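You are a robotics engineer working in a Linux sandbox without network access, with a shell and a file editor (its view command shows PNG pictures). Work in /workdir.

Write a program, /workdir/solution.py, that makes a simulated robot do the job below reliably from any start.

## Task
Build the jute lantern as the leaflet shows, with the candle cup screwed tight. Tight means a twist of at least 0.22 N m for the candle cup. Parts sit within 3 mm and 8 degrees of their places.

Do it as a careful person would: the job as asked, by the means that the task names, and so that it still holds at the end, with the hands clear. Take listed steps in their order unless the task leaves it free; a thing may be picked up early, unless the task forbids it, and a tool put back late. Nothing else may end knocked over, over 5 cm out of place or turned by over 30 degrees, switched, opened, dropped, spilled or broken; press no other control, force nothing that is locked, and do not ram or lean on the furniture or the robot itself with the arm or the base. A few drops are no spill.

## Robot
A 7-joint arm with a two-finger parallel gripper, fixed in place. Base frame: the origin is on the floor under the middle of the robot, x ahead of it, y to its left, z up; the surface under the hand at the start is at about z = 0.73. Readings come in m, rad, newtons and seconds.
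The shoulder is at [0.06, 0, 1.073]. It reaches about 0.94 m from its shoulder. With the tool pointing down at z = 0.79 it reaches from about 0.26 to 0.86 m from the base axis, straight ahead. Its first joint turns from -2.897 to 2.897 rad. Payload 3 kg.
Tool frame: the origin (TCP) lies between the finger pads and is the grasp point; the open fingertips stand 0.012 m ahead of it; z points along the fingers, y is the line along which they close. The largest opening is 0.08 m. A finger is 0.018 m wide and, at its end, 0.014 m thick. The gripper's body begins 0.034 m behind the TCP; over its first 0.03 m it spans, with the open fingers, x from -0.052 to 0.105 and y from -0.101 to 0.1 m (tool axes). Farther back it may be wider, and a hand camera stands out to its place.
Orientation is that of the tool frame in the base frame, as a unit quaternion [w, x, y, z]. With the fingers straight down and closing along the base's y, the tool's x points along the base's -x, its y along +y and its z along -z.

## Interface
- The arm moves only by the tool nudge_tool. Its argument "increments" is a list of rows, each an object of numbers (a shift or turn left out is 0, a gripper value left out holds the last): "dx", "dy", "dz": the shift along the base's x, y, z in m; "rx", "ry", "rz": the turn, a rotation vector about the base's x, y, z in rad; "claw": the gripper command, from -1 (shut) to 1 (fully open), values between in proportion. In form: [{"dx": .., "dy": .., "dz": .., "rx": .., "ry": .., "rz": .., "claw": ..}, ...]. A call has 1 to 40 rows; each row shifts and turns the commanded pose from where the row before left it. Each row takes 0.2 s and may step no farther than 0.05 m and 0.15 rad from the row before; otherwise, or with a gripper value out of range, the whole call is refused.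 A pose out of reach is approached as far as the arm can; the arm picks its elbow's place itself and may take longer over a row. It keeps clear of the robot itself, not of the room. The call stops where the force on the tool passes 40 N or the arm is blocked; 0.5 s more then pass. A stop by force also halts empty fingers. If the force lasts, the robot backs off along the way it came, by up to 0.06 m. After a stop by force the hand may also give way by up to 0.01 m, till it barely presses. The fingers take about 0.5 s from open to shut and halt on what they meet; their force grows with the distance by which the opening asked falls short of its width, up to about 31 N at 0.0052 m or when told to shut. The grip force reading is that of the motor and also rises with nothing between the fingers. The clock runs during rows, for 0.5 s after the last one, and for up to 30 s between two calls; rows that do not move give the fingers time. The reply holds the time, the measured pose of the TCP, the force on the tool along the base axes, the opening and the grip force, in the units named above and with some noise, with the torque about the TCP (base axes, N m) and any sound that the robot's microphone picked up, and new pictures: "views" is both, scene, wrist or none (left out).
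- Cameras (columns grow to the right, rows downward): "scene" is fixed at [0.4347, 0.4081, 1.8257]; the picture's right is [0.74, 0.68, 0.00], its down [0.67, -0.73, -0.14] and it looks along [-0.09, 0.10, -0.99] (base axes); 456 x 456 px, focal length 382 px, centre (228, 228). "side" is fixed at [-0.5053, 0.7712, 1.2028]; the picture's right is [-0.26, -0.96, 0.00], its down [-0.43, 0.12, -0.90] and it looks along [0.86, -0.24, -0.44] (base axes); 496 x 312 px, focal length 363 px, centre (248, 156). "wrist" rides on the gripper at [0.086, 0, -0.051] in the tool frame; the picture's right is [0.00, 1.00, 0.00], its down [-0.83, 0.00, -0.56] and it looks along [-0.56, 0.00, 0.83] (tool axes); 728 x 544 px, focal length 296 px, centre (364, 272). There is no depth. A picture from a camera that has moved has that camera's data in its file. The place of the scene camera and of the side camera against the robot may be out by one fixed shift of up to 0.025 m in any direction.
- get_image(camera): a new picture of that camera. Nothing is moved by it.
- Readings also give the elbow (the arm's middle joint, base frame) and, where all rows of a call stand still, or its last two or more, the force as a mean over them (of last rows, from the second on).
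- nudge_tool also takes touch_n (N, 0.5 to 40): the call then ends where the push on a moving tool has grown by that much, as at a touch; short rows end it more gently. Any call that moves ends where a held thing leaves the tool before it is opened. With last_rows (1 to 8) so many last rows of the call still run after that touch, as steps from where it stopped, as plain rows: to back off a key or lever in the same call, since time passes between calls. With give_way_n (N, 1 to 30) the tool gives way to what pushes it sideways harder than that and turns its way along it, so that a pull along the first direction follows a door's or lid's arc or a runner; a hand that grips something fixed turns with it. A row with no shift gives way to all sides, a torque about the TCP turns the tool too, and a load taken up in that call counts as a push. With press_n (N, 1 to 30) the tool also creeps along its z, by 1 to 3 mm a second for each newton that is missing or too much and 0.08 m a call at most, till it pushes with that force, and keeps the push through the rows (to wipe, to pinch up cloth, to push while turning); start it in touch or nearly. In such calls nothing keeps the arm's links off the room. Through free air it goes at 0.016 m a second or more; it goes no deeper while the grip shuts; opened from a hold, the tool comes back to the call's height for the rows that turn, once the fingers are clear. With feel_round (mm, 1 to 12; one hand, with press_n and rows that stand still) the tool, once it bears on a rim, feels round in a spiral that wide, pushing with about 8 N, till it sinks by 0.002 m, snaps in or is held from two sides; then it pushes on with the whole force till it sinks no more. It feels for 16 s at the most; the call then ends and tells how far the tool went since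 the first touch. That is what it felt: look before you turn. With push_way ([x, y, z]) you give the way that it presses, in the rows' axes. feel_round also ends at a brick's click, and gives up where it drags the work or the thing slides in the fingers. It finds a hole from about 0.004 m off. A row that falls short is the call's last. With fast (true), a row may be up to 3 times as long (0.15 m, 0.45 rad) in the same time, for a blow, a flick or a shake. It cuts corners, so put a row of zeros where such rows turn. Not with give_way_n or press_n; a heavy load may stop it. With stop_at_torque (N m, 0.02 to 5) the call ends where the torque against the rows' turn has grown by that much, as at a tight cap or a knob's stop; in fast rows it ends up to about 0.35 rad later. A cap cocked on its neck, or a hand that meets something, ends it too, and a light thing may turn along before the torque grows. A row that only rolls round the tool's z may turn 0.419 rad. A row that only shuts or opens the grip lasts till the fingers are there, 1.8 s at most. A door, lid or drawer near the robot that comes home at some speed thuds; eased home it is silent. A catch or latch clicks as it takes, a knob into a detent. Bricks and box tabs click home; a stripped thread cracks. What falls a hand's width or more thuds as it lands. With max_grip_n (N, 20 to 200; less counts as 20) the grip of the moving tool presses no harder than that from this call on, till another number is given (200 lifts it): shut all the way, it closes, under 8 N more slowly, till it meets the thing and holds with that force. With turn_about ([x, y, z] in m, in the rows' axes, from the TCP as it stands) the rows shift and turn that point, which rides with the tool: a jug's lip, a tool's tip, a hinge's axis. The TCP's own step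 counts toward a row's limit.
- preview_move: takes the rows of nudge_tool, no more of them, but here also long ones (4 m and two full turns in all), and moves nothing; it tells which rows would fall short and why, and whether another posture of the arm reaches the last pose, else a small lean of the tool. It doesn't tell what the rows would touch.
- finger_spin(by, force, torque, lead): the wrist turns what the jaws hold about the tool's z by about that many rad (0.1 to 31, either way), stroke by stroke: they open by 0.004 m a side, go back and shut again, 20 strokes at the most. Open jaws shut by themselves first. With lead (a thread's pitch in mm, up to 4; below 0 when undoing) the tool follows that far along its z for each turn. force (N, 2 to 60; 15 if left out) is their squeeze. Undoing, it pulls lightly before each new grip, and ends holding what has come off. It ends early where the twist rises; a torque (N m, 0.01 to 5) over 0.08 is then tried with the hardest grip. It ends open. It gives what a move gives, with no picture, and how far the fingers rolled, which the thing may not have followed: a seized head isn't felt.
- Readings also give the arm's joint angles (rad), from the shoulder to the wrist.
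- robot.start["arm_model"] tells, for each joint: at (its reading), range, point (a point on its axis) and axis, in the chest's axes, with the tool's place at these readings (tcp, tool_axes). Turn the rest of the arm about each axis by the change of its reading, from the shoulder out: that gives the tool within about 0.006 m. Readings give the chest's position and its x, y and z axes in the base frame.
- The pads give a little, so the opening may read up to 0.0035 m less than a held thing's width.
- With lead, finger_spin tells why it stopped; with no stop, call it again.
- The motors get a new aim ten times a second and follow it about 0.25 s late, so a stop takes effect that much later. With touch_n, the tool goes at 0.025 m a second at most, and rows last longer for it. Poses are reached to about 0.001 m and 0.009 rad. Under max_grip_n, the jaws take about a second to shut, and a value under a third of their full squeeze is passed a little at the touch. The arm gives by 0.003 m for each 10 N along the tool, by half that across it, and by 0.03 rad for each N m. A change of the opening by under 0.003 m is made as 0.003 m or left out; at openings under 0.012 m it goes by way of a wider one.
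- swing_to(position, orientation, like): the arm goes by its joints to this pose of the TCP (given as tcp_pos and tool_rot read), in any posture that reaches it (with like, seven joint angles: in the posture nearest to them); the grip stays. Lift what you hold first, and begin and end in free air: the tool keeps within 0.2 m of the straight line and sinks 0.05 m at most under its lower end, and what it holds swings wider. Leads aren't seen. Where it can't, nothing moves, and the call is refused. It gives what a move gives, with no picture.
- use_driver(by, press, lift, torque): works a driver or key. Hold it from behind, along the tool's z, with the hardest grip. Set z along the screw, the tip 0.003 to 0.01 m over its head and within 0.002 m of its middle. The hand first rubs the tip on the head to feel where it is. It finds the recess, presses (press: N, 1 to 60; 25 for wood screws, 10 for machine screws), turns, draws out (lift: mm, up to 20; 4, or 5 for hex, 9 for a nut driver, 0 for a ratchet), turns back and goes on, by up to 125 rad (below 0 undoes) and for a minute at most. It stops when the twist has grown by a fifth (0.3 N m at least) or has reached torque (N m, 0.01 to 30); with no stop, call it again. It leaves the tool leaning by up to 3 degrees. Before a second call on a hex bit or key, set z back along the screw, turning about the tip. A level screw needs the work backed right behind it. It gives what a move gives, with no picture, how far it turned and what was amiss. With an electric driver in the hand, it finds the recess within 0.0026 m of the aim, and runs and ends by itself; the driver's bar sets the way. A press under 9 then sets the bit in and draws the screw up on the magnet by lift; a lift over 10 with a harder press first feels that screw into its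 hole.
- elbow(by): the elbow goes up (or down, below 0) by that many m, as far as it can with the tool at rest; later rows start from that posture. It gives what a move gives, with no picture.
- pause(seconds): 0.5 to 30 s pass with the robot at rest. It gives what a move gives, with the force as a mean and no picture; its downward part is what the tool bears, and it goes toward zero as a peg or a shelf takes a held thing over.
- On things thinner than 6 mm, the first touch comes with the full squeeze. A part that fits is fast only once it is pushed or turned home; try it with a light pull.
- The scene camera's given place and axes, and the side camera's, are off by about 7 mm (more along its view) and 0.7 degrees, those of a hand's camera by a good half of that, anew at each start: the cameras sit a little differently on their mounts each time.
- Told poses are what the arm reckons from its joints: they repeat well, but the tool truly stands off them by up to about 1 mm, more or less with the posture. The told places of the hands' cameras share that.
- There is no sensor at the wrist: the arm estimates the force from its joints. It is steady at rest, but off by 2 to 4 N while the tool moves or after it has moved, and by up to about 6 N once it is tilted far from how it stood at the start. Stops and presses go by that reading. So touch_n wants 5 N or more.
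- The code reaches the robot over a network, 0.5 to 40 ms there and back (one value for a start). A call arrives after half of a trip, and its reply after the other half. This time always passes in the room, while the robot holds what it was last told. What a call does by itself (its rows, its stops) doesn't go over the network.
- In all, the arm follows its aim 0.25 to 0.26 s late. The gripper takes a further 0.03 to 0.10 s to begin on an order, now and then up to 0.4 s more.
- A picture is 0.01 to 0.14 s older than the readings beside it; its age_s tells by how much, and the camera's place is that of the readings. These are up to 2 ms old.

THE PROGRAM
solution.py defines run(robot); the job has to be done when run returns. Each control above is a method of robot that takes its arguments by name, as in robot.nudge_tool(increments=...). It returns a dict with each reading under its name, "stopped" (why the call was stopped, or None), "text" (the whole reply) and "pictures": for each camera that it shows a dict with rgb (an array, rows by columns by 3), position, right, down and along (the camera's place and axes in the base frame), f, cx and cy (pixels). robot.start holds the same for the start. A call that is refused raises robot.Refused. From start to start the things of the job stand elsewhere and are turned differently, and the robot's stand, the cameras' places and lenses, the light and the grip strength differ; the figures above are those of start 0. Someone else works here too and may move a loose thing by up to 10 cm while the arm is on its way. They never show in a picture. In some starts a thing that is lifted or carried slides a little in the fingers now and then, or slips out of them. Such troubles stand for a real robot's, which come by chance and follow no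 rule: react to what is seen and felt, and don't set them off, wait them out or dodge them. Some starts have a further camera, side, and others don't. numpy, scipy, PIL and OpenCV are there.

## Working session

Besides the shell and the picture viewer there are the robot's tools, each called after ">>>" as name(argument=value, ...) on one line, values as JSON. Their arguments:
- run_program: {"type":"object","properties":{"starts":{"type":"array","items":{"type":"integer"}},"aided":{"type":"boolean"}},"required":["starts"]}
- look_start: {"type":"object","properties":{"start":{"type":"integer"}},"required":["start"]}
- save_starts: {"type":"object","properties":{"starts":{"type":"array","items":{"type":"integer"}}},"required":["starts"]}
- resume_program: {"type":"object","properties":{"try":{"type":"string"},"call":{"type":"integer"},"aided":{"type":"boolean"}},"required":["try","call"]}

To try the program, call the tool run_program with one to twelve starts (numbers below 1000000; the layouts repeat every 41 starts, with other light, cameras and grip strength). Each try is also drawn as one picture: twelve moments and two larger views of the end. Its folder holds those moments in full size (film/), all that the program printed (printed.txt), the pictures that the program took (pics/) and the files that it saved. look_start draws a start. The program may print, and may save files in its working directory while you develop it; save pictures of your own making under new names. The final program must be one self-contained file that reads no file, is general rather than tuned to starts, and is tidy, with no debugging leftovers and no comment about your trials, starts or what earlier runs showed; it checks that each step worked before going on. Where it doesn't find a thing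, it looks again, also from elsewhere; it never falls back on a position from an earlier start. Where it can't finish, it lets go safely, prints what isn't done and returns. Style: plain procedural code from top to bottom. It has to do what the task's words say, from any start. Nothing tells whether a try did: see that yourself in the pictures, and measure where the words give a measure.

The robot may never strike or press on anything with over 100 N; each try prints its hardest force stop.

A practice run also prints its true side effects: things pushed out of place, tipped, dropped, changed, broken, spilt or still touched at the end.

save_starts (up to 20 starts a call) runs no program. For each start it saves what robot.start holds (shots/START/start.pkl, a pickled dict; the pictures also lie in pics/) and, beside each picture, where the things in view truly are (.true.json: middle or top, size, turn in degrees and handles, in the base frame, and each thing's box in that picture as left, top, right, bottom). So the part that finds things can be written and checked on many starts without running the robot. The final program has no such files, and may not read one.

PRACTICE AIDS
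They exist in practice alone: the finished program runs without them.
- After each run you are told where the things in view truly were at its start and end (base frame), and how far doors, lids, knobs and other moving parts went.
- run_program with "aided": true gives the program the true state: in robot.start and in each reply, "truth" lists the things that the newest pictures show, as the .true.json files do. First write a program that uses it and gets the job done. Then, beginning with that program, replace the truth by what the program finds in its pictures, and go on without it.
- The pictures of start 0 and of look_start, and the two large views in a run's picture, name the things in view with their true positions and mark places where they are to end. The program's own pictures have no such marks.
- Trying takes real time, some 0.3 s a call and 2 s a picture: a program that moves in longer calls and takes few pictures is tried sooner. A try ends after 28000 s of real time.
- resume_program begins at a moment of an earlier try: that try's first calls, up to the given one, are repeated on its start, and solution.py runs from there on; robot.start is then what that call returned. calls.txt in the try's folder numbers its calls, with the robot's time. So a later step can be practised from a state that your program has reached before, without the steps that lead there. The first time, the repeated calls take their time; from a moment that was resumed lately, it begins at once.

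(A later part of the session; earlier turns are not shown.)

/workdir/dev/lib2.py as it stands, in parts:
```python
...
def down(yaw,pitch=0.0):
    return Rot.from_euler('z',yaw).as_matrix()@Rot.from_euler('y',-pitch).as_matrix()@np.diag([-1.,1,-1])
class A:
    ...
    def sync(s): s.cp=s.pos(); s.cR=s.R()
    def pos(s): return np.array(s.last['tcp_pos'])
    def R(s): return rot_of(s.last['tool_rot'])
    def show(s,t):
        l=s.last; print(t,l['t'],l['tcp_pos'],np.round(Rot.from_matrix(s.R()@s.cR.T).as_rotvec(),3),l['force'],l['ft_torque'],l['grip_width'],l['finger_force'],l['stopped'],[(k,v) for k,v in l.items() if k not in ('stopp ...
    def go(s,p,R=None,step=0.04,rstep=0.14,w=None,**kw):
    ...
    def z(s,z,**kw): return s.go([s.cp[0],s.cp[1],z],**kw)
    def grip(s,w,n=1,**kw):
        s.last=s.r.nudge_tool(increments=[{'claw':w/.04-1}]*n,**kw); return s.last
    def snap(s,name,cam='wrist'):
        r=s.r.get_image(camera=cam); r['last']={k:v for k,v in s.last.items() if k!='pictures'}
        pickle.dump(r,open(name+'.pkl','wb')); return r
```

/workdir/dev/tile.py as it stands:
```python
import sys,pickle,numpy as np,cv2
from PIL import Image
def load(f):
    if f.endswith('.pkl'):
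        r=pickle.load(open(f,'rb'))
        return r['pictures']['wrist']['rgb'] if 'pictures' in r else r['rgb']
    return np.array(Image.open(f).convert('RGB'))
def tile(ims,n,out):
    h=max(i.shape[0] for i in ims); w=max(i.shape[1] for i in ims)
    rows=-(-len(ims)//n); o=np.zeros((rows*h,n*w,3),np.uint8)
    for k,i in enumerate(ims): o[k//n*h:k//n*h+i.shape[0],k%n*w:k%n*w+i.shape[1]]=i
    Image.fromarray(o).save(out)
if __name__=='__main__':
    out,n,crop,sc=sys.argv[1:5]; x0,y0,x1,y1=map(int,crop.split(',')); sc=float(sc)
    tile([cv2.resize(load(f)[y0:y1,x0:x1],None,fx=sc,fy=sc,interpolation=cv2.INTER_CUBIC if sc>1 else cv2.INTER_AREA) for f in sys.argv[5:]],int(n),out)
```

```bash
cd /workdir; head -18 runs/006_start0/printed.txt; cd runs/006_start0; python3 ../../dev/tile.py ../../v/a.png 5 164,60,564,500 0.75 p0?.pkl p1?.pkl p6?.pkl
```

```text
grip 9.3 [0.2393, 0.7757, 0.7571] [ 0.003 -0.     0.001] [0.9, 1.7, 1.3] [-0.09, 0.05, 0.02] 0.0505 29.1 None [('mean force', [0.69, 1.76, 1.35])]
over 13.5 [0.3501, 0.52, 0.9599] [0.    0.004 0.   ] [0.7, 2.2, 0.1] [-0.23, 0.07, -0.06] 0.0505 29.7 None []
STOP 16.9 [0.3508, 0.5205, 0.8829] [0.004 0.002 0.   ] [0.8, 1.2, 1.8] [-0.22, -0.01, -0.09] 0.0562 31.2 stopped in row 2: the force on the tool changed by as much as was asked; the commanded pose now lies on the row's line, as far along as the tool got [('stopped in row 2', "the force on the tool changed by as much as was asked; the commanded pose now lies on the row's line, as far along as the tool got")]
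down 16.9 [0.3508, 0.5205, 0.8829] [0.004 0.002 0.   ] [0.8, 1.2, 1.8] [-0.22, -0.01, -0.09] 0.0562 31.2 stopped in row 2: the force on the tool changed by as much as was asked; the commanded pose now lies on the row's line, as far along as the tool got [('stopped in row 2', "the force on the tool changed by as much as was asked; the commanded pose now lies on the row's line, as far along as the tool got")]
open 18.1 [0.3506, 0.5201, 0.8825] [0.002 0.001 0.   ] [0.7, 1.1, 1.7] [-0.14, 0.01, -0.03] 0.0707 0.0 None [('mean force', [0.73, 1.09, 1.69]), ('heard', 'thud')]
grip 25.8 [0.1211, 0.6108, 0.7516] [ 0.001 -0.002 -0.001] [2.4, 1.8, 1.2] [-0.23, 0.26, 0.04] 0.0304 31.1 None [('mean force', [2.24, 1.82, 1.12])]
over 29.5 [0.3483, 0.5185, 0.9602] [ 0.001 -0.002  0.   ] [-0.9, 2.2, 0.4] [-0.37, -0.14, -0.1] 0.0304 30.8 None []
down 32.9 [0.349, 0.519, 0.8667] [ 0.003 -0.003 -0.001] [3.7, 4.2, 2.9] [-0.2, 0.02, 0.1] 0.0304 31.3 None []
open 34.1 [0.3485, 0.5185, 0.866] [ 0.003 -0.003 -0.001] [2.1, 2.1, 1.8] [-0.24, 0.12, 0.03] 0.0445 0.0 None [('mean force', [2.38, 2.31, 1.91])]
grip 42.8 [0.0275, 0.7582, 0.757] [-0.006 -0.001  0.001] [1.1, 1.0, 1.9] [-0.12, 0.16, -0.03] 0.0448 29.6 None [('mean force', [1.12, 0.97, 1.95])]
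over 47.4 [0.3481, 0.5188, 0.96] [ 0.002 -0.004  0.   ] [1.2, 0.9, 0.7] [-0.07, 0.09, -0.11] 0.0448 29.4 None []
STOP 50.8 [0.3485, 0.5184, 0.8828] [-0.    -0.004  0.002] [1.8, 1.6, 0.0] [-0.08, 0.16, -0.12] 0.0502 31.6 stopped in row 2: the force on the tool changed by as much as was asked; the commanded pose now lies on the row's line, as far along as the tool got [('stopped in row 2', "the force on the tool changed by as much as was asked; the commanded pose now lies on the row's line, as far along as the tool got")]
down 50.8 [0.3485, 0.5184, 0.8828] [-0.    -0.004  0.002] [1.8, 1.6, 0.0] [-0.08, 0.16, -0.12] 0.0502 31.6 stopped in row 2: the force on the tool changed by as much as was asked; the commanded pose now lies on the row's line, as far along as the tool got [('stopped in row 2', "the force on the tool changed by as much as was asked; the commanded pose now lies on the row's line, as far along as the tool got")]
open 52.1 [0.3485, 0.5183, 0.8831] [-0.005 -0.004  0.002] [1.9, 1.5, 0.4] [-0.07, 0.15, -0.13] 0.0646 0.0 None [('mean force', [1.83, 1.56, 0.23])]
grip 60.0 [0.0586, 0.6548, 0.7516] [ 0.     0.003 -0.003] [0.5, 2.1, 1.8] [-0.24, 0.02, -0.06] 0.0308 30.9 None [('mean force', [0.44, 2.17, 1.73])]
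over 64.1 [0.3498, 0.5205, 0.9607] [0. 0. 0.] [-0.1, 2.3, 2.9] [-0.34, 0.0, -0.04] 0.0308 30.9 None []
down 67.5 [0.3498, 0.5205, 0.8669] [-0.002 -0.001  0.   ] [0.2, 0.8, 1.2] [-0.12, -0.14, 0.08] 0.0308 30.3 None []
open 68.9 [0.3498, 0.5205, 0.867] [-0.002 -0.001  0.   ] [0.0, 1.1, 1.4] [-0.16, -0.15, 0.07] 0.0437 0.1 None [('mean force', [0.24, 0.91, 1.15])]
```

View /workdir/v/a.png

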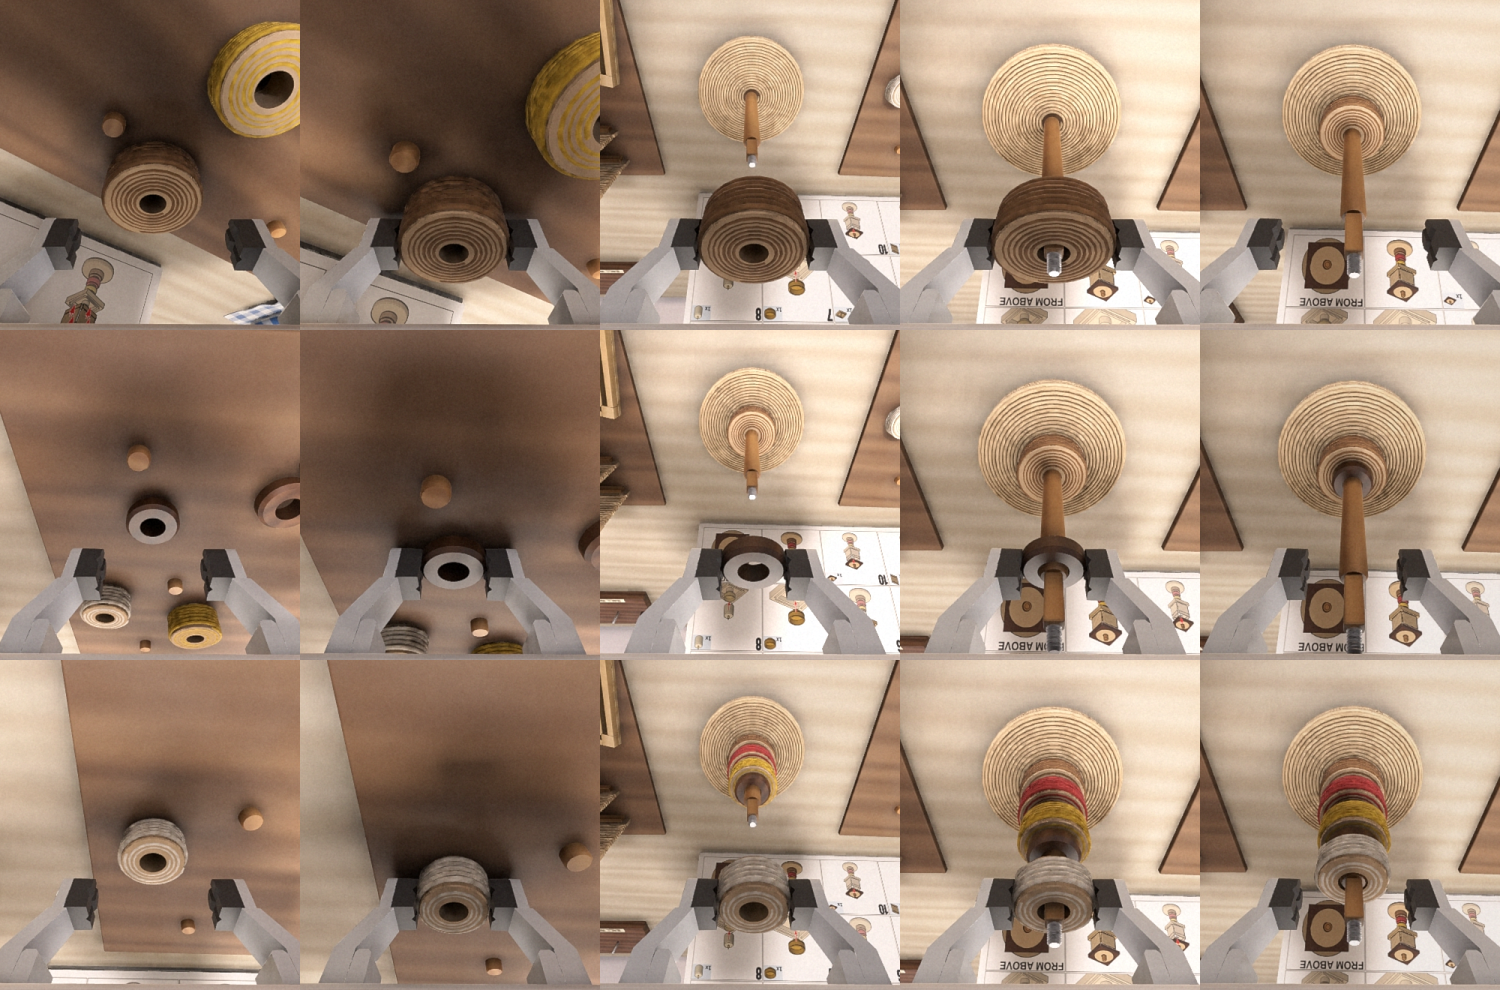

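```bash
cd /workdir; sed -i "s/l\['stopped'\],\[(k,v) for k,v in l.items() if k not in (/(l['stopped'] or '')[:70],[(k,v) for k,v in l.items() if not k.startswith('stopped') and k not in (/" dev/lib2.py; cat dev/lib2.py > solution.py; cat >> solution.py <<'E'
def run(robot):
    a=A(robot)
    y=np.pi/4; S=[0.3497,0.5198]
    a.go([0.4413,0.3242,0.96],down(np.radians(32)),w=.036)
    a.z(.79); a.snap('f0'); a.z(.752,touch_n=6); a.show('floor touch'); a.z(.7585); a.grip(0); a.show('grip'); a.snap('f1')
    a.z(.96); a.go([*S,.96],down(y)); a.snap('f2'); a.z(.92); a.show('over'); a.snap('f3')
    a.z(.882,touch_n=6,step=.004); a.show('down'); a.snap('f4')
    if a.pos()[2]>.89:
        a.last=robot.nudge_tool(increments=[{}]*5,press_n=10,feel_round=3); a.show('feel'); print(a.last['text']); a.sync(); a.cR=down(y)
        a.z(.882,touch_n=6,step=.004); a.show('down'); a.snap('f5')
    a.grip(.036); a.z(.96); a.snap('f6')
    a.go([0.507,0.2365,.96],down(y-.5),w=.06); a.z(.79); a.snap('c0'); a.z(.758,touch_n=8); a.grip(0); a.show('grip'); a.snap('c1')
    a.z(.96); a.go([*S,.96],down(y)); a.snap('c2'); a.z(.92); a.z(.9,touch_n=5,step=.002); a.show('down'); a.snap('c3')
E
```

```text
(no output)
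```

>>> resume_program(try="runs/006_start0", call=106)

```text
start 0: the program ran to its end; ended at 151 s after 29 calls; force stops 0; side effects: jl cup is still touched; picture: runs/007_start0/film.png
truly, at the start (base frame, m): wound drum middle [0.239, 0.776, 0.749], turned 48.0 degrees; walnut disc middle [-0.041, 0.732, 0.743], turned -51.0 degrees; wound drum middle [0.028, 0.759, 0.749], turned 159.0 degrees; walnut disc middle [0.059, 0.654, 0.743], turned -139.0 degrees; wound drum middle [0.181, 0.723, 0.748], turned 85.0 degrees; walnut disc middle [0.122, 0.611, 0.743], turned -121.0 degrees; wound drum middle [0.211, 0.649, 0.747], turned -84.0 degrees; slotted lantern floor middle [0.441, 0.324, 0.748], turned 122.0 degrees; battery candle middle [0.66, 0.203, 0.764], turned 144.0 degrees; wound shade panel middle [0.548, 0.4, 0.783], turned -45.0 degrees; wound shade panel middle [0.583, 0.435, 0.783], turned -45.0 degrees; wound shade panel middle [0.647, 0.301, 0.783], turned -45.0 degrees; wound shade panel middle [0.682, 0.336, 0.783], turned -45.0 degrees; lantern roof middle [0.55, 0.111, 0.755], turned -45.0 degrees; candle cup middle [0.507, 0.237, 0.75], turned -12.0 degrees; shade board middle [0.537, 0.29, 0.739], turned -45.0 degrees
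truly, at the end (base frame, m): wound drum middle [0.35, 0.52, 0.765], turned 14.0 degrees; walnut disc middle [0.35, 0.519, 0.842], turned -120.0 degrees; wound drum middle [0.351, 0.52, 0.797], turned 120.0 degrees; walnut disc middle [0.35, 0.52, 0.813], turned -174.0 degrees; wound drum middle [0.35, 0.52, 0.827], turned 65.0 degrees; walnut disc middle [0.35, 0.52, 0.781], turned -121.0 degrees; wound drum middle [0.35, 0.519, 0.856], turned -85.0 degrees; slotted lantern floor middle [0.35, 0.52, 0.875], turned 135.0 degrees; battery candle middle [0.66, 0.203, 0.764], turned 144.0 degrees; wound shade panel middle [0.548, 0.4, 0.783], turned -45.0 degrees; wound shade panel middle [0.583, 0.435, 0.783], turned -45.0 degrees; wound shade panel middle [0.647, 0.301, 0.783], turned -45.0 degrees; wound shade panel middle [0.682, 0.336, 0.783], turned -45.0 degrees; lantern roof middle [0.55, 0.111, 0.755], turned -45.0 degrees; candle cup middle [0.35, 0.521, 0.907], turned 17.0 degrees; lantern foot middle [0.35, 0.52, 0.813], turned -45.0 degrees
STOP 126.7 [0.4414, 0.3243, 0.7561] [ 0.002 -0.001 -0.004] [1.1, 1.5, 1.1] [-0.1, 0.26, -0.03] 0.0361 0.0 stopped in row 1: the force on the tool changed by as much as was aske []
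floor touch 126.7 [0.4414, 0.3243, 0.7561] [ 0.002 -0.001 -0.004] [1.1, 1.5, 1.1] [-0.1, 0.26, -0.03] 0.0361 0.0 stopped in row 1: the force on the tool changed by as much as was aske []
grip 128.4 [0.4413, 0.3245, 0.7582] [ 0.002 -0.001 -0.004] [1.1, 1.0, -0.4] [0.06, 0.1, 0.02] 0.027 30.8  [('mean force', [1.22, 1.15, -0.12])]
over 132.7 [0.3495, 0.5211, 0.9202] [ 0.003  0.003 -0.001] [1.2, 0.3, 0.6] [-0.03, 0.12, 0.01] 0.027 30.9  []
STOP 135.5 [0.3501, 0.5204, 0.8856] [-0.001  0.002 -0.001] [1.5, 1.4, 3.0] [-0.1, 0.11, 0.06] 0.027 30.7 stopped in row 10: the force on the tool changed by as much as was ask []
down 135.5 [0.3501, 0.5204, 0.8856] [-0.001  0.002 -0.001] [1.5, 1.4, 3.0] [-0.1, 0.11, 0.06] 0.027 30.7 stopped in row 10: the force on the tool changed by as much as was ask []
grip 144.6 [0.506, 0.2366, 0.758] [-0.001 -0.004  0.002] [0.4, 3.1, 1.4] [-0.35, -0.06, -0.07] 0.0437 31.0  [('mean force', [0.48, 2.89, 1.62])]
STOP 151.4 [0.3487, 0.5204, 0.915] [-0.002 -0.001 -0.003] [2.1, 0.9, 2.6] [-0.11, 0.12, -0.01] 0.0437 31.3 stopped in row 6: the force on the tool changed by as much as was aske []
down 151.4 [0.3487, 0.5204, 0.915] [-0.002 -0.001 -0.003] [2.1, 0.9, 2.6] [-0.11, 0.12, -0.01] 0.0437 31.3 stopped in row 6: the force on the tool changed by as much as was aske []
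```

```bash
cd /workdir/runs/007_start0; tail -3 calls.txt; python3 ../../dev/tile.py ../../v/a.png 4 114,60,614,500 0.75 f{0,1,2,3,4,6}.pkl c?.pkl; cd /workdir;  cat dev/lib2.py > solution.py; cat >> solution.py <<'E'
def run(robot):
    a=A(robot)
    y=np.pi/4; S=[0.3497,0.5198]
    a.cR=down(y)
    a.go([*S,.9145]); a.show('go')
    a.last=robot.nudge_tool(increments=[{}]*5,press_n=6); a.show('press'); a.cp=a.pos()
    for i in range(6):
        a.last=robot.nudge_tool(increments=[{'rz':-.1}]*5,press_n=5,stop_at_torque=.3); a.show('turn')
    a.snap('t0')
    for i in range(4):
        a.last=robot.finger_spin(by=6.3,force=20,torque=0.3,lead=1.0); a.show('spin'); print(a.last['text'])
    a.snap('t1')
E
```

```text
133 149.7 s nudge_tool
134 151.4 s nudge_tool
135 151.4 s get_image
```

View /workdir/v/a.png

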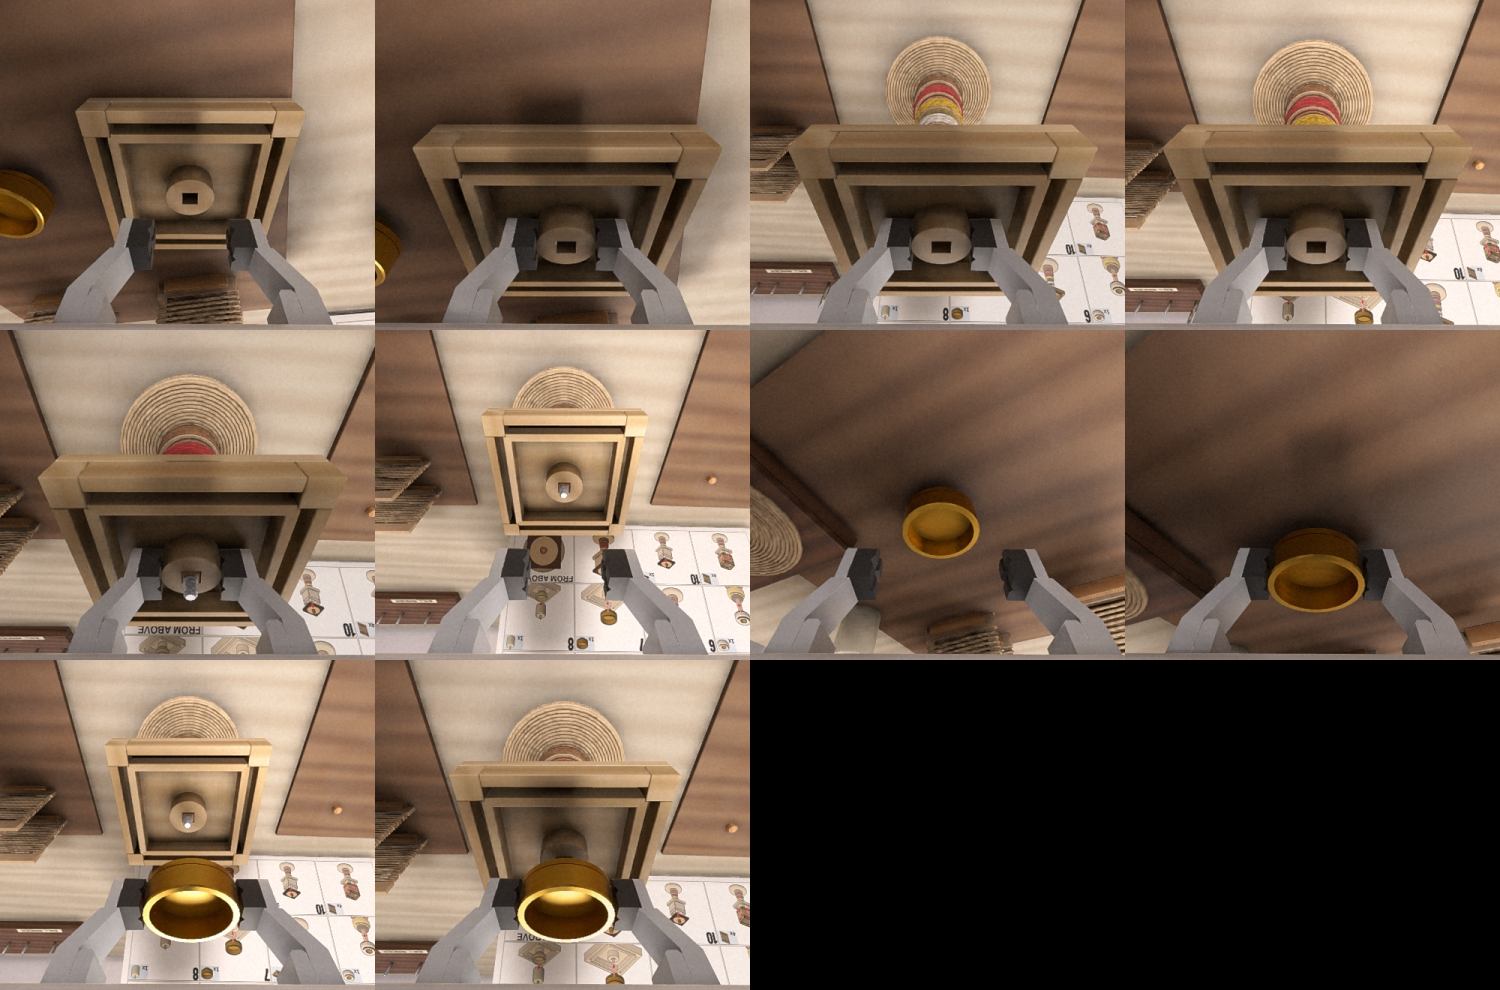

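>>> resume_program(try="runs/007_start0", call=135)

```text
start 0: the program ran to its end; ended at 252 s after 14 calls; force stops 0; side effects: jl cup is still touched; picture: runs/008_start0/film.png
truly, at the start (base frame, m): wound drum middle [0.239, 0.776, 0.749], turned 48.0 degrees; walnut disc middle [-0.041, 0.732, 0.743], turned -51.0 degrees; wound drum middle [0.028, 0.759, 0.749], turned 159.0 degrees; walnut disc middle [0.059, 0.654, 0.743], turned -139.0 degrees; wound drum middle [0.181, 0.723, 0.748], turned 85.0 degrees; walnut disc middle [0.122, 0.611, 0.743], turned -121.0 degrees; wound drum middle [0.211, 0.649, 0.747], turned -84.0 degrees; slotted lantern floor middle [0.441, 0.324, 0.748], turned 122.0 degrees; battery candle middle [0.66, 0.203, 0.764], turned 144.0 degrees; wound shade panel middle [0.548, 0.4, 0.783], turned -45.0 degrees; wound shade panel middle [0.583, 0.435, 0.783], turned -45.0 degrees; wound shade panel middle [0.647, 0.301, 0.783], turned -45.0 degrees; wound shade panel middle [0.682, 0.336, 0.783], turned -45.0 degrees; lantern roof middle [0.55, 0.111, 0.755], turned -45.0 degrees; candle cup middle [0.507, 0.237, 0.75], turned -12.0 degrees; shade board middle [0.537, 0.29, 0.739], turned -45.0 degrees
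truly, at the end (base frame, m): wound drum middle [0.349, 0.52, 0.765], turned 15.0 degrees; walnut disc middle [0.349, 0.519, 0.842], turned -119.0 degrees; wound drum middle [0.349, 0.52, 0.797], turned 121.0 degrees; wound drum middle [0.349, 0.52, 0.827], turned 66.0 degrees; wound drum middle [0.349, 0.519, 0.856], turned -84.0 degrees; slotted lantern floor middle [0.349, 0.52, 0.875], turned 136.0 degrees; battery candle middle [0.66, 0.203, 0.764], turned 144.0 degrees; wound shade panel middle [0.548, 0.4, 0.783], turned -45.0 degrees; wound shade panel middle [0.583, 0.435, 0.783], turned -45.0 degrees; wound shade panel middle [0.647, 0.301, 0.783], turned -45.0 degrees; wound shade panel middle [0.682, 0.336, 0.783], turned -45.0 degrees; lantern roof middle [0.55, 0.111, 0.755], turned -45.0 degrees; candle cup middle [0.349, 0.52, 0.901], turned -128.0 degrees; lantern foot middle [0.349, 0.52, 0.813], turned -44.0 degrees; leaflet middle [0.463, 0.799, 0.863], turned -47.0 degrees; shade board middle [0.537, 0.29, 0.739], turned -45.0 degrees
, 0.9097] [-0.002  0.005 -2.545] [1.3, 1.0, 1.3] [-0.09, 0.19, -0.01] 0.0437 17.8 the arm has no room for the strokes [('fingers rolled', 0.0), ('strokes', 3)]
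t: 184.4
tcp_pos: [0.3493, 0.5211, 0.9097]
tool_rot: [-0.002, 0.77, 0.637, 0.0]
force: [1.3, 1.0, 1.3]
ft_torque: [-0.09, 0.19, -0.01]
grip_width: 0.0437
finger_force: 17.8
joint angles: [2.236, 1.648, -1.705, 1.932, 1.599, 1.726, 2.07]
elbow: [-0.0699, 0.299, 1.0599]
chest position: [0.0001, 0.0, 1.073]
chest axes: [[1.0, 0.0, 0.0], [0.0, 1.0, 0.0], [0.0, 0.0, 1.0]]
fingers rolled: 0.0
strokes: 3
stopped: the arm has no room for the strokes
spin 206.6 [0.3493, 0.5211, 0.9096] [-0.002  0.005 -2.545] [1.2, 0.9, 1.2] [-0.08, 0.19, -0.02] 0.0437 18.5 the arm has no room for the strokes [('fingers rolled', 0.0), ('strokes', 3)]
t: 206.6
tcp_pos: [0.3493, 0.5211, 0.9096]
tool_rot: [-0.002, 0.77, 0.637, 0.0]
force: [1.2, 0.9, 1.2]
ft_torque: [-0.08, 0.19, -0.02]
grip_width: 0.0437
finger_force: 18.5
joint angles: [2.236, 1.648, -1.705, 1.932, 1.599, 1.726, 2.07]
elbow: [-0.0699, 0.299, 1.0599]
chest position: [0.0001, 0.0, 1.073]
chest axes: [[1.0, 0.0, 0.0], [0.0, 1.0, 0.0], [0.0, 0.0, 1.0]]
fingers rolled: 0.0
strokes: 3
stopped: the arm has no room for the strokes
spin 229.4 [0.3493, 0.5211, 0.9096] [-0.002  0.005 -2.545] [1.2, 0.7, 1.4] [-0.05, 0.18, -0.02] 0.0437 17.9 the arm has no room for the strokes [('fingers rolled', 0.0), ('strokes', 3)]
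t: 229.4
tcp_pos: [0.3493, 0.5211, 0.9096]
tool_rot: [-0.002, 0.77, 0.637, 0.0]
force: [1.2, 0.7, 1.4]
ft_torque: [-0.05, 0.18, -0.02]
grip_width: 0.0437
finger_force: 17.9
joint angles: [2.236, 1.648, -1.705, 1.932, 1.599, 1.726, 2.07]
elbow: [-0.0699, 0.299, 1.0599]
chest position: [0.0001, 0.0, 1.073]
chest axes: [[1.0, 0.0, 0.0], [0.0, 1.0, 0.0], [0.0, 0.0, 1.0]]
fingers rolled: 0.0
strokes: 3
stopped: the arm has no room for the strokes
spin 251.9 [0.3493, 0.5211, 0.9096] [-0.002  0.005 -2.545] [1.3, 0.6, 1.6] [-0.06, 0.2, -0.02] 0.0437 18.6 the arm has no room for the strokes [('fingers rolled', 0.0), ('strokes', 3)]
t: 251.9
tcp_pos: [0.3493, 0.5211, 0.9096]
tool_rot: [-0.002, 0.77, 0.637, 0.0]
force: [1.3, 0.6, 1.6]
ft_torque: [-0.06, 0.2, -0.02]
grip_width: 0.0437
finger_force: 18.6
joint angles: [2.236, 1.648, -1.705, 1.932, 1.599, 1.726, 2.07]
elbow: [-0.0699, 0.299, 1.0599]
chest position: [0.0001, 0.0, 1.073]
chest axes: [[1.0, 0.0, 0.0], [0.0, 1.0, 0.0], [0.0, 0.0, 1.0]]
fingers rolled: 0.0
strokes: 3
stopped: the arm has no room for the strokes
```

```bash
cd /workdir/runs/008_start0; grep -v -E '^(chest|elbow|joint|tool_rot|force|ft_|grip_w|finger_f|t:|tcp_pos)' printed.txt
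```

```text
go 152.2 [0.3497, 0.5195, 0.9148] [-0.002 -0.001 -0.004] [2.1, 2.1, 1.2] [-0.16, 0.13, 0.04] 0.0437 30.6  []
press 153.7 [0.3491, 0.519, 0.9098] [-0.002 -0.001 -0.004] [1.0, -0.1, -0.1] [-0.17, 0.16, 0.0] 0.0437 30.6  [('mean force', [1.61, 1.19, 1.19])]
turn 155.2 [0.3492, 0.5196, 0.9097] [-0.003  0.001 -0.498] [-2.4, -1.5, 6.7] [-0.18, 0.21, 0.06] 0.0437 30.9  []
turn 156.8 [0.3489, 0.5199, 0.9096] [-0.002 -0.001 -0.996] [-0.4, 0.7, 4.1] [-0.11, 0.31, 0.02] 0.0437 31.0  []
turn 158.3 [0.3491, 0.5205, 0.9095] [-0.002 -0.001 -1.5  ] [-1.3, 0.5, 4.2] [-0.31, 0.1, 0.02] 0.0437 31.5  []
turn 159.8 [0.3496, 0.5208, 0.9094] [ 0.001  0.003 -1.996] [1.3, 4.1, 4.7] [-0.22, 0.07, 0.0] 0.0437 31.0  []
turn 161.3 [0.35, 0.5208, 0.9093] [-0.002  0.005 -2.498] [3.5, 2.6, 3.1] [0.12, 0.31, -0.13] 0.0437 30.7  []
turn 162.1 [0.3493, 0.5206, 0.9097] [-0.003  0.007 -2.54 ] [0.1, 2.3, 3.0] [0.05, 0.21, -0.09] 0.0437 30.4  [('out of reach, approached as far as the arm can', 'row 1 (row 1: joint 7 at its end (1 is at the shoulder); short by 0.0 m and 0.052 rad)')]
spin 184.4 [0.3493, 0.5211, 0.9097] [-0.002  0.005 -2.545] [1.3, 1.0, 1.3] [-0.09, 0.19, -0.01] 0.0437 17.8 the arm has no room for the strokes [('fingers rolled', 0.0), ('strokes', 3)]
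fingers rolled: 0.0
strokes: 3
stopped: the arm has no room for the strokes
spin 206.6 [0.3493, 0.5211, 0.9096] [-0.002  0.005 -2.545] [1.2, 0.9, 1.2] [-0.08, 0.19, -0.02] 0.0437 18.5 the arm has no room for the strokes [('fingers rolled', 0.0), ('strokes', 3)]
fingers rolled: 0.0
strokes: 3
stopped: the arm has no room for the strokes
spin 229.4 [0.3493, 0.5211, 0.9096] [-0.002  0.005 -2.545] [1.2, 0.7, 1.4] [-0.05, 0.18, -0.02] 0.0437 17.9 the arm has no room for the strokes [('fingers rolled', 0.0), ('strokes', 3)]
fingers rolled: 0.0
strokes: 3
stopped: the arm has no room for the strokes
spin 251.9 [0.3493, 0.5211, 0.9096] [-0.002  0.005 -2.545] [1.3, 0.6, 1.6] [-0.06, 0.2, -0.02] 0.0437 18.6 the arm has no room for the strokes [('fingers rolled', 0.0), ('strokes', 3)]
fingers rolled: 0.0
strokes: 3
stopped: the arm has no room for the strokes
```

```bash
cd /workdir; cat dev/lib2.py > solution.py; cat >> solution.py <<'E'
def run(robot):
    a=A(robot)
    for i in range(7):
        a.last=robot.finger_spin(by=6.3,force=20,torque=0.3,lead=1.0); a.show('spin'); print(a.last['joint angles'])
        if a.last['stopped']: break
    a.snap('t1')
E
```

```text
(no output)
```

>>> resume_program(try="runs/008_start0", call=138)

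```text
start 0: the program ran to its end; ended at 284 s after 6 calls; force stops 0; side effects: none; picture: runs/009_start0/film.png
truly, at the start (base frame, m): wound drum middle [0.239, 0.776, 0.749], turned 48.0 degrees; walnut disc middle [-0.041, 0.732, 0.743], turned -51.0 degrees; wound drum middle [0.028, 0.759, 0.749], turned 159.0 degrees; walnut disc middle [0.059, 0.654, 0.743], turned -139.0 degrees; wound drum middle [0.181, 0.723, 0.748], turned 85.0 degrees; walnut disc middle [0.122, 0.611, 0.743], turned -121.0 degrees; wound drum middle [0.211, 0.649, 0.747], turned -84.0 degrees; slotted lantern floor middle [0.441, 0.324, 0.748], turned 122.0 degrees; battery candle middle [0.66, 0.203, 0.764], turned 144.0 degrees; wound shade panel middle [0.548, 0.4, 0.783], turned -45.0 degrees; wound shade panel middle [0.583, 0.435, 0.783], turned -45.0 degrees; wound shade panel middle [0.647, 0.301, 0.783], turned -45.0 degrees; wound shade panel middle [0.682, 0.336, 0.783], turned -45.0 degrees; lantern roof middle [0.55, 0.111, 0.755], turned -45.0 degrees; candle cup middle [0.507, 0.237, 0.75], turned -12.0 degrees; shade board middle [0.537, 0.29, 0.739], turned -45.0 degrees
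truly, at the end (base frame, m): wound drum middle [0.35, 0.52, 0.765], turned 13.0 degrees; walnut disc middle [0.35, 0.519, 0.843], turned -121.0 degrees; wound drum middle [0.35, 0.52, 0.797], turned 119.0 degrees; wound drum middle [0.35, 0.52, 0.828], turned 64.0 degrees; slotted lantern floor middle [0.35, 0.52, 0.876], turned 134.0 degrees; battery candle middle [0.66, 0.203, 0.764], turned 144.0 degrees; wound shade panel middle [0.548, 0.4, 0.783], turned -45.0 degrees; wound shade panel middle [0.583, 0.435, 0.783], turned -45.0 degrees; wound shade panel middle [0.647, 0.301, 0.783], turned -45.0 degrees; wound shade panel middle [0.682, 0.336, 0.783], turned -45.0 degrees; lantern roof middle [0.55, 0.111, 0.755], turned -45.0 degrees; candle cup middle [0.35, 0.52, 0.898], turned -43.0 degrees; lantern foot middle [0.35, 0.52, 0.813], turned -46.0 degrees; leaflet middle [0.463, 0.799, 0.863], turned -47.0 degrees; shade board middle [0.537, 0.29, 0.739], turned -45.0 degrees; drum board middle [0.117, 0.717, 0.737], turned -47.0 degrees
spin 183.6 [0.3498, 0.5199, 0.9084] [ 0.001 -0.006 -0.024] [1.2, 0.9, 0.7] [-0.13, 0.06, -0.06] 0.0669 0.1  [('mean force', [1.09, 1.04, 0.82]), ('fingers rolled', 6.301), ('strokes', 3)]
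[0.778, 0.365, 0.295, 2.046, -0.159, 0.75, 0.904]
spin 212.2 [0.3499, 0.5199, 0.9075] [ 0.003 -0.004 -0.04 ] [-0.7, 2.2, 0.6] [-0.23, -0.14, -0.06] 0.0669 0.1  [('mean force', [-0.79, 1.98, 0.55]), ('fingers rolled', 6.301), ('strokes', 3)]
[0.778, 0.367, 0.293, 2.044, -0.155, 0.75, 0.918]
spin 241.4 [0.3496, 0.5196, 0.9057] [ 0.006 -0.001 -0.072] [1.5, 2.3, 2.1] [-0.18, 0.05, -0.1] 0.0669 0.1  [('mean force', [1.48, 2.36, 2.04]), ('fingers rolled', 6.301), ('strokes', 3)]
[0.784, 0.368, 0.286, 2.047, -0.15, 0.744, 0.946]
spin 270.1 [0.3498, 0.5197, 0.9045] [ 0.001 -0.01  -0.093] [1.2, 2.3, 1.4] [-0.18, 0.06, 0.0] 0.0669 0.1  [('mean force', [1.16, 2.26, 1.27]), ('fingers rolled', 6.301), ('strokes', 3)]
[0.792, 0.372, 0.279, 2.046, -0.159, 0.744, 0.972]
spin 284.2 [0.3502, 0.5194, 0.9045] [ 0.    -0.009 -0.778] [-0.4, 1.3, -0.1] [-0.07, -0.11, -0.06] 0.0665 0.0 the twist at the wrist rose to the torque asked for [('mean force', [-0.36, 1.36, -0.02]), ('fingers rolled', 0.471), ('strokes', 2)]
[0.892, 0.363, 0.176, 2.046, -0.099, 0.74, 1.618]
```

```bash
cd /workdir; tail -3 runs/009_start0/calls.txt; cat dev/lib2.py > solution.py; cat >> solution.py <<'E'
def run(robot):
    a=A(robot)
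    def yaw(): R=a.R(); return np.arctan2(-R[1,0],-R[0,0])
    def st(t): print(t,round(yaw(),3),a.last['ft_torque'][2],a.last['force'],a.last['tcp_pos'],a.last.get('heard'),a.last['stopped'],[(t['name'][:8],t['yaw']) for t in a.last.get('truth',[]) if t['name'] in('candle cup','lantern foot')])
    a.go(a.cp,down(0.9))
    for i in range(5):
        a.last=robot.nudge_tool(increments=[{'rz':-.02},{},{},{}]); st('free')
    a.grip(0); st('grip')
    for i in range(16):
        a.last=robot.nudge_tool(increments=[{'rz':-.015},{},{},{}],views='wrist'); st('tight')
    for i in range(16):
        a.last=robot.nudge_tool(increments=[{'rz':.015},{},{},{}],views='wrist'); st('loose')
E
```

```text
142 270.1 s finger_spin
143 284.2 s finger_spin
144 284.2 s get_image
```

>>> resume_program(try="runs/009_start0", call=144, aided=true)

```text
start 0: the program ran to its end; ended at 338 s after 39 calls; force stops 0; side effects: jl cup is still touched; picture: runs/010_start0/film.png
truly, at the start (base frame, m): wound drum middle [0.239, 0.776, 0.749], turned 48.0 degrees; walnut disc middle [-0.041, 0.732, 0.743], turned -51.0 degrees; wound drum middle [0.028, 0.759, 0.749], turned 159.0 degrees; walnut disc middle [0.059, 0.654, 0.743], turned -139.0 degrees; wound drum middle [0.181, 0.723, 0.748], turned 85.0 degrees; walnut disc middle [0.122, 0.611, 0.743], turned -121.0 degrees; wound drum middle [0.211, 0.649, 0.747], turned -84.0 degrees; slotted lantern floor middle [0.441, 0.324, 0.748], turned 122.0 degrees; battery candle middle [0.66, 0.203, 0.764], turned 144.0 degrees; wound shade panel middle [0.548, 0.4, 0.783], turned -45.0 degrees; wound shade panel middle [0.583, 0.435, 0.783], turned -45.0 degrees; wound shade panel middle [0.647, 0.301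, 0.783], turned -45.0 degrees; wound shade panel middle [0.682, 0.336, 0.783], turned -45.0 degrees; lantern roof middle [0.55, 0.111, 0.755], turned -45.0 degrees; candle cup middle [0.507, 0.237, 0.75], turned -12.0 degrees; shade board middle [0.537, 0.29, 0.739], turned -45.0 degrees
truly, at the end (base frame, m): wound drum middle [0.35, 0.52, 0.765], turned 13.0 degrees; walnut disc middle [0.35, 0.519, 0.843], turned -121.0 degrees; wound drum middle [0.35, 0.52, 0.797], turned 119.0 degrees; wound drum middle [0.35, 0.52, 0.828], turned 64.0 degrees; slotted lantern floor middle [0.35, 0.52, 0.876], turned 134.0 degrees; battery candle middle [0.66, 0.203, 0.764], turned 144.0 degrees; wound shade panel middle [0.548, 0.4, 0.783], turned -45.0 degrees; wound shade panel middle [0.583, 0.435, 0.783], turned -45.0 degrees; wound shade panel middle [0.647, 0.301, 0.783], turned -45.0 degrees; wound shade panel middle [0.682, 0.336, 0.783], turned -45.0 degrees; lantern roof middle [0.55, 0.111, 0.755], turned -45.0 degrees; candle cup middle [0.35, 0.52, 0.898], turned -40.0 degrees; lantern foot middle [0.35, 0.52, 0.813], turned -46.0 degrees; leaflet middle [0.463, 0.799, 0.863], turned -47.0 degrees; shade board middle [0.537, 0.29, 0.739], turned -45.0 degrees; drum board middle [0.117, 0.717, 0.737], turned -47.0 degrees
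rn ', -46.0)]
tight 0.658 0.19 [2.6, 1.1, 1.3] [0.35, 0.52, 0.9046] None None [('candle c', -50.0), ('lantern ', -46.0)]
tight 0.645 0.08 [2.4, 1.1, 1.3] [0.35, 0.52, 0.9046] None None [('candle c', -50.0), ('lantern ', -46.0)]
tight 0.624 0.04 [2.3, 1.3, 1.3] [0.35, 0.52, 0.9046] None None [('candle c', -51.0), ('lantern ', -46.0)]
tight 0.614 0.01 [2.5, 1.2, 0.7] [0.35, 0.52, 0.9046] None None [('candle c', -51.0), ('lantern ', -46.0)]
tight 0.599 0.3 [2.6, 0.9, 0.4] [0.35, 0.52, 0.9046] None None [('candle c', -52.0), ('lantern ', -46.0)]
tight 0.58 0.29 [2.1, 1.7, 0.9] [0.35, 0.52, 0.9046] None None [('candle c', -52.0), ('lantern ', -46.0)]
tight 0.57 0.38 [1.8, 1.6, 0.5] [0.35, 0.52, 0.9046] None None [('candle c', -52.0), ('lantern ', -46.0)]
loose 0.571 0.08 [0.7, 2.3, 0.7] [0.35, 0.52, 0.9046] None None [('candle c', -52.0), ('lantern ', -46.0)]
loose 0.584 0.07 [2.3, 1.6, 0.5] [0.35, 0.52, 0.9046] None None [('candle c', -51.0), ('lantern ', -46.0)]
loose 0.599 -0.11 [0.8, 1.4, 1.4] [0.35, 0.52, 0.9046] None None [('candle c', -51.0), ('lantern ', -46.0)]
loose 0.611 -0.36 [2.6, 1.1, 0.8] [0.35, 0.52, 0.9046] None None [('candle c', -50.0), ('lantern ', -46.0)]
loose 0.628 -0.16 [2.2, 1.2, 0.7] [0.35, 0.52, 0.9046] None None [('candle c', -49.0), ('lantern ', -46.0)]
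loose 0.643 0.07 [0.8, 1.0, 0.6] [0.35, 0.52, 0.9046] None None [('candle c', -48.0), ('lantern ', -46.0)]
loose 0.656 -0.25 [0.7, 1.3, 0.6] [0.35, 0.52, 0.9046] None None [('candle c', -47.0), ('lantern ', -46.0)]
loose 0.674 -0.31 [1.3, 1.9, 1.1] [0.35, 0.52, 0.9046] None None [('candle c', -46.0), ('lantern ', -46.0)]
loose 0.688 -0.09 [2.1, 1.6, 0.6] [0.35, 0.52, 0.9046] None None [('candle c', -46.0), ('lantern ', -46.0)]
loose 0.704 -0.11 [2.1, 1.4, 0.8] [0.35, 0.52, 0.9046] None None [('candle c', -45.0), ('lantern ', -46.0)]
loose 0.718 -0.02 [1.8, 2.2, 0.7] [0.35, 0.52, 0.9046] None None [('candle c', -44.0), ('lantern ', -46.0)]
loose 0.73 -0.1 [2.5, 0.8, 0.8] [0.35, 0.5201, 0.9046] None None [('candle c', -43.0), ('lantern ', -46.0)]
loose 0.752 -0.1 [2.0, -0.2, 0.4] [0.35, 0.5201, 0.9046] None None [('candle c', -42.0), ('lantern ', -46.0)]
loose 0.769 -0.11 [2.6, 0.6, 0.0] [0.3499, 0.5201, 0.9046] None None [('candle c', -41.0), ('lantern ', -46.0)]
loose 0.784 -0.14 [2.1, 1.1, 0.1] [0.3499, 0.5201, 0.9046] None None [('candle c', -40.0), ('lantern ', -46.0)]
loose 0.795 -0.12 [2.2, 0.9, -0.1] [0.3499, 0.5201, 0.9046] None None [('candle c', -40.0), ('lantern ', -46.0)]
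```

```bash
cd /workdir; head -20 runs/010_start0/printed.txt
```

```text
free 0.88 0.08 [1.2, 1.2, 0.4] [0.3505, 0.5195, 0.9048] None None [('candle c', -43.0), ('lantern ', -46.0)]
free 0.862 -0.02 [1.6, 1.3, 0.8] [0.3506, 0.5195, 0.9049] None None [('candle c', -43.0), ('lantern ', -46.0)]
free 0.841 -0.12 [0.9, 0.9, 0.3] [0.3506, 0.5195, 0.9048] None None [('candle c', -43.0), ('lantern ', -46.0)]
free 0.823 -0.11 [1.4, 1.3, 1.2] [0.3506, 0.5195, 0.9049] None None [('candle c', -43.0), ('lantern ', -46.0)]
free 0.797 -0.07 [2.6, 0.8, 0.9] [0.3499, 0.5202, 0.9048] None None [('candle c', -43.0), ('lantern ', -46.0)]
grip 0.797 -0.14 [2.1, -0.2, 1.4] [0.3499, 0.52, 0.9047] None None [('candle c', -43.0), ('lantern ', -46.0)]
tight 0.789 0.07 [2.6, 1.7, 1.1] [0.3499, 0.52, 0.9047] None None [('candle c', -44.0), ('lantern ', -46.0)]
tight 0.773 0.06 [2.9, 1.4, 1.0] [0.3499, 0.52, 0.9046] None None [('candle c', -45.0), ('lantern ', -46.0)]
tight 0.758 0.03 [2.3, 2.0, 0.9] [0.3499, 0.52, 0.9046] None None [('candle c', -46.0), ('lantern ', -46.0)]
tight 0.743 0.19 [1.9, 1.5, 0.9] [0.3499, 0.52, 0.9047] None None [('candle c', -46.0), ('lantern ', -46.0)]
tight 0.73 0.19 [2.6, 1.3, 1.0] [0.3499, 0.52, 0.9047] None None [('candle c', -47.0), ('lantern ', -46.0)]
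tight 0.718 0.21 [2.7, 0.6, 1.2] [0.3499, 0.52, 0.9047] None None [('candle c', -48.0), ('lantern ', -46.0)]
tight 0.702 0.31 [2.3, 1.0, 1.3] [0.35, 0.52, 0.9047] None None [('candle c', -48.0), ('lantern ', -46.0)]
tight 0.683 0.19 [2.8, 1.2, 0.9] [0.35, 0.52, 0.9047] None None [('candle c', -49.0), ('lantern ', -46.0)]
tight 0.673 0.06 [3.0, 0.7, 1.1] [0.35, 0.52, 0.9046] None None [('candle c', -49.0), ('lantern ', -46.0)]
tight 0.658 0.19 [2.6, 1.1, 1.3] [0.35, 0.52, 0.9046] None None [('candle c', -50.0), ('lantern ', -46.0)]
tight 0.645 0.08 [2.4, 1.1, 1.3] [0.35, 0.52, 0.9046] None None [('candle c', -50.0), ('lantern ', -46.0)]
tight 0.624 0.04 [2.3, 1.3, 1.3] [0.35, 0.52, 0.9046] None None [('candle c', -51.0), ('lantern ', -46.0)]
tight 0.614 0.01 [2.5, 1.2, 0.7] [0.35, 0.52, 0.9046] None None [('candle c', -51.0), ('lantern ', -46.0)]
tight 0.599 0.3 [2.6, 0.9, 0.4] [0.35, 0.52, 0.9046] None None [('candle c', -52.0), ('lantern ', -46.0)]
```

```bash
cd /workdir; cat dev/lib2.py > solution.py; cat >> solution.py <<'E'
def run(robot):
    a=A(robot)
    def yaw(): R=a.R(); return np.arctan2(-R[1,0],-R[0,0])
    def st(t,T): print(t,round(yaw(),3),T,round(np.mean(T),2),a.last['tcp_pos'][2],a.last.get('heard'),[(t['yaw']) for t in a.last.get('truth',[]) if t['name'] in('candle cup','lantern foot')])
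    a.go(a.cp,down(2.2))
    for i in range(2):
        T=[]
        for k in range(6): a.last=robot.nudge_tool(increments=[{'rz':-.02}]); T.append(a.last['ft_torque'][2])
        st('free',T)
    a.grip(0)
    for i in range(14):
        T=[]
        for k in range(5): a.last=robot.nudge_tool(increments=[{'rz':-.02}],**({'views':'wrist'} if k==4 else {})); T.append(a.last['ft_torque'][2])
        st('tight',T)
E
```

```text
(no output)
```

>>> resume_program(try="runs/009_start0", call=144, aided=true)

```text
start 0: the program ran to its end; ended at 351 s after 84 calls; force stops 0; side effects: jl cup is still touched; picture: runs/011_start0/film.png
truly, at the start (base frame, m): wound drum middle [0.239, 0.776, 0.749], turned 48.0 degrees; walnut disc middle [-0.041, 0.732, 0.743], turned -51.0 degrees; wound drum middle [0.028, 0.759, 0.749], turned 159.0 degrees; walnut disc middle [0.059, 0.654, 0.743], turned -139.0 degrees; wound drum middle [0.181, 0.723, 0.748], turned 85.0 degrees; walnut disc middle [0.122, 0.611, 0.743], turned -121.0 degrees; wound drum middle [0.211, 0.649, 0.747], turned -84.0 degrees; slotted lantern floor middle [0.441, 0.324, 0.748], turned 122.0 degrees; battery candle middle [0.66, 0.203, 0.764], turned 144.0 degrees; wound shade panel middle [0.548, 0.4, 0.783], turned -45.0 degrees; wound shade panel middle [0.583, 0.435, 0.783], turned -45.0 degrees; wound shade panel middle [0.647, 0.301, 0.783], turned -45.0 degrees; wound shade panel middle [0.682, 0.336, 0.783], turned -45.0 degrees; lantern roof middle [0.55, 0.111, 0.755], turned -45.0 degrees; candle cup middle [0.507, 0.237, 0.75], turned -12.0 degrees; shade board middle [0.537, 0.29, 0.739], turned -45.0 degrees
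truly, at the end (base frame, m): wound drum middle [0.35, 0.519, 0.765], turned 6.0 degrees; walnut disc middle [0.349, 0.519, 0.843], turned -128.0 degrees; wound drum middle [0.35, 0.519, 0.797], turned 112.0 degrees; wound drum middle [0.35, 0.52, 0.828], turned 57.0 degrees; slotted lantern floor middle [0.349, 0.52, 0.876], turned 126.0 degrees; battery candle middle [0.66, 0.203, 0.764], turned 144.0 degrees; wound shade panel middle [0.548, 0.4, 0.783], turned -45.0 degrees; wound shade panel middle [0.583, 0.435, 0.783], turned -45.0 degrees; wound shade panel middle [0.647, 0.301, 0.783], turned -45.0 degrees; wound shade panel middle [0.682, 0.336, 0.783], turned -45.0 degrees; lantern roof middle [0.55, 0.111, 0.755], turned -45.0 degrees; candle cup middle [0.349, 0.519, 0.897], turned -102.0 degrees; lantern foot middle [0.349, 0.519, 0.813], turned -52.0 degrees; leaflet middle [0.463, 0.799, 0.863], turned -47.0 degrees; shade board middle [0.537, 0.29, 0.739], turned -45.0 degrees; drum board middle [0.117, 0.717, 0.737], turned -47.0 degrees
free 2.078 [-0.01, -0.05, 0.02, -0.02, -0.08, -0.05] -0.03 0.905 None [-43.0, -46.0]
free 1.962 [-0.02, -0.06, -0.02, -0.05, -0.11, -0.14] -0.07 0.9051 None [-43.0, -46.0]
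tight 1.862 [0.05, 0.05, 0.0, -0.06, -0.02] 0.0 0.9051 None [-49.0, -46.0]
tight 1.758 [0.09, 0.18, 0.27, 0.21, 0.11] 0.17 0.905 None [-55.0, -46.0]
tight 1.66 [0.13, 0.1, 0.2, 0.22, 0.1] 0.15 0.905 None [-60.0, -46.0]
tight 1.565 [0.18, 0.21, 0.27, 0.11, 0.36] 0.23 0.905 None [-66.0, -46.0]
tight 1.472 [0.36, 0.15, 0.39, 0.52, 0.63] 0.41 0.905 None [-70.0, -46.0]
tight 1.371 [0.39, 0.44, 0.6, 0.39, 0.56] 0.48 0.905 None [-73.0, -46.0]
tight 1.27 [0.46, 0.56, 0.44, 0.51, 0.47] 0.49 0.905 None [-74.0, -46.0]
tight 1.165 [0.38, 0.38, 0.33, 0.3, 0.33] 0.34 0.9049 None [-75.0, -46.0]
tight 1.062 [0.2, 0.05, 0.05, -0.14, 0.2] 0.07 0.9049 None [-75.0, -46.0]
tight 0.968 [0.4, 0.51, 0.11, 0.39, 0.52] 0.39 0.9048 None [-79.0, -47.0]
tight 0.863 [0.44, 0.12, 0.2, 0.53, 0.14] 0.29 0.9048 None [-85.0, -48.0]
tight 0.754 [0.31, 0.3, 0.43, 0.14, -0.03] 0.23 0.9047 None [-91.0, -50.0]
tight 0.66 [0.44, -0.03, 0.09, 0.14, 0.1] 0.15 0.9045 None [-96.0, -51.0]
tight 0.561 [-0.04, -0.06, 0.05, 0.0, 0.4] 0.07 0.9045 None [-102.0, -52.0]
```

```bash
cd /workdir; cat dev/lib2.py > solution.py; cat >> solution.py <<'E'
def run(robot):
    a=A(robot)
    def yaw(): R=a.R(); return np.arctan2(-R[1,0],-R[0,0])
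    def st(t,T): print(t,round(yaw(),3),round(np.mean(T),2),round(np.max(T),2),a.last['grip_width'],a.last['tcp_pos'][2],[(t['yaw']) for t in a.last.get('truth',[]) if t['name'] in('candle cup','lantern foot')])
    a.go(a.cp,down(2.2))
    for i in range(2):
        T=[]
        for k in range(6): a.last=robot.nudge_tool(increments=[{'rz':-.02}]); T.append(a.last['ft_torque'][2])
    a.grip(0)
    for i in range(26):
        T=[]
        for k in range(5):
            a.last=robot.nudge_tool(increments=[{'rz':-.02}],**({'views':'wrist'} if k==4 else {})); T.append(a.last['ft_torque'][2])
            if a.last.get('heard') or a.last['stopped']: print(a.last.get('heard'),a.last['stopped'])
        st('tight',T)
E
```

```text
(no output)
```

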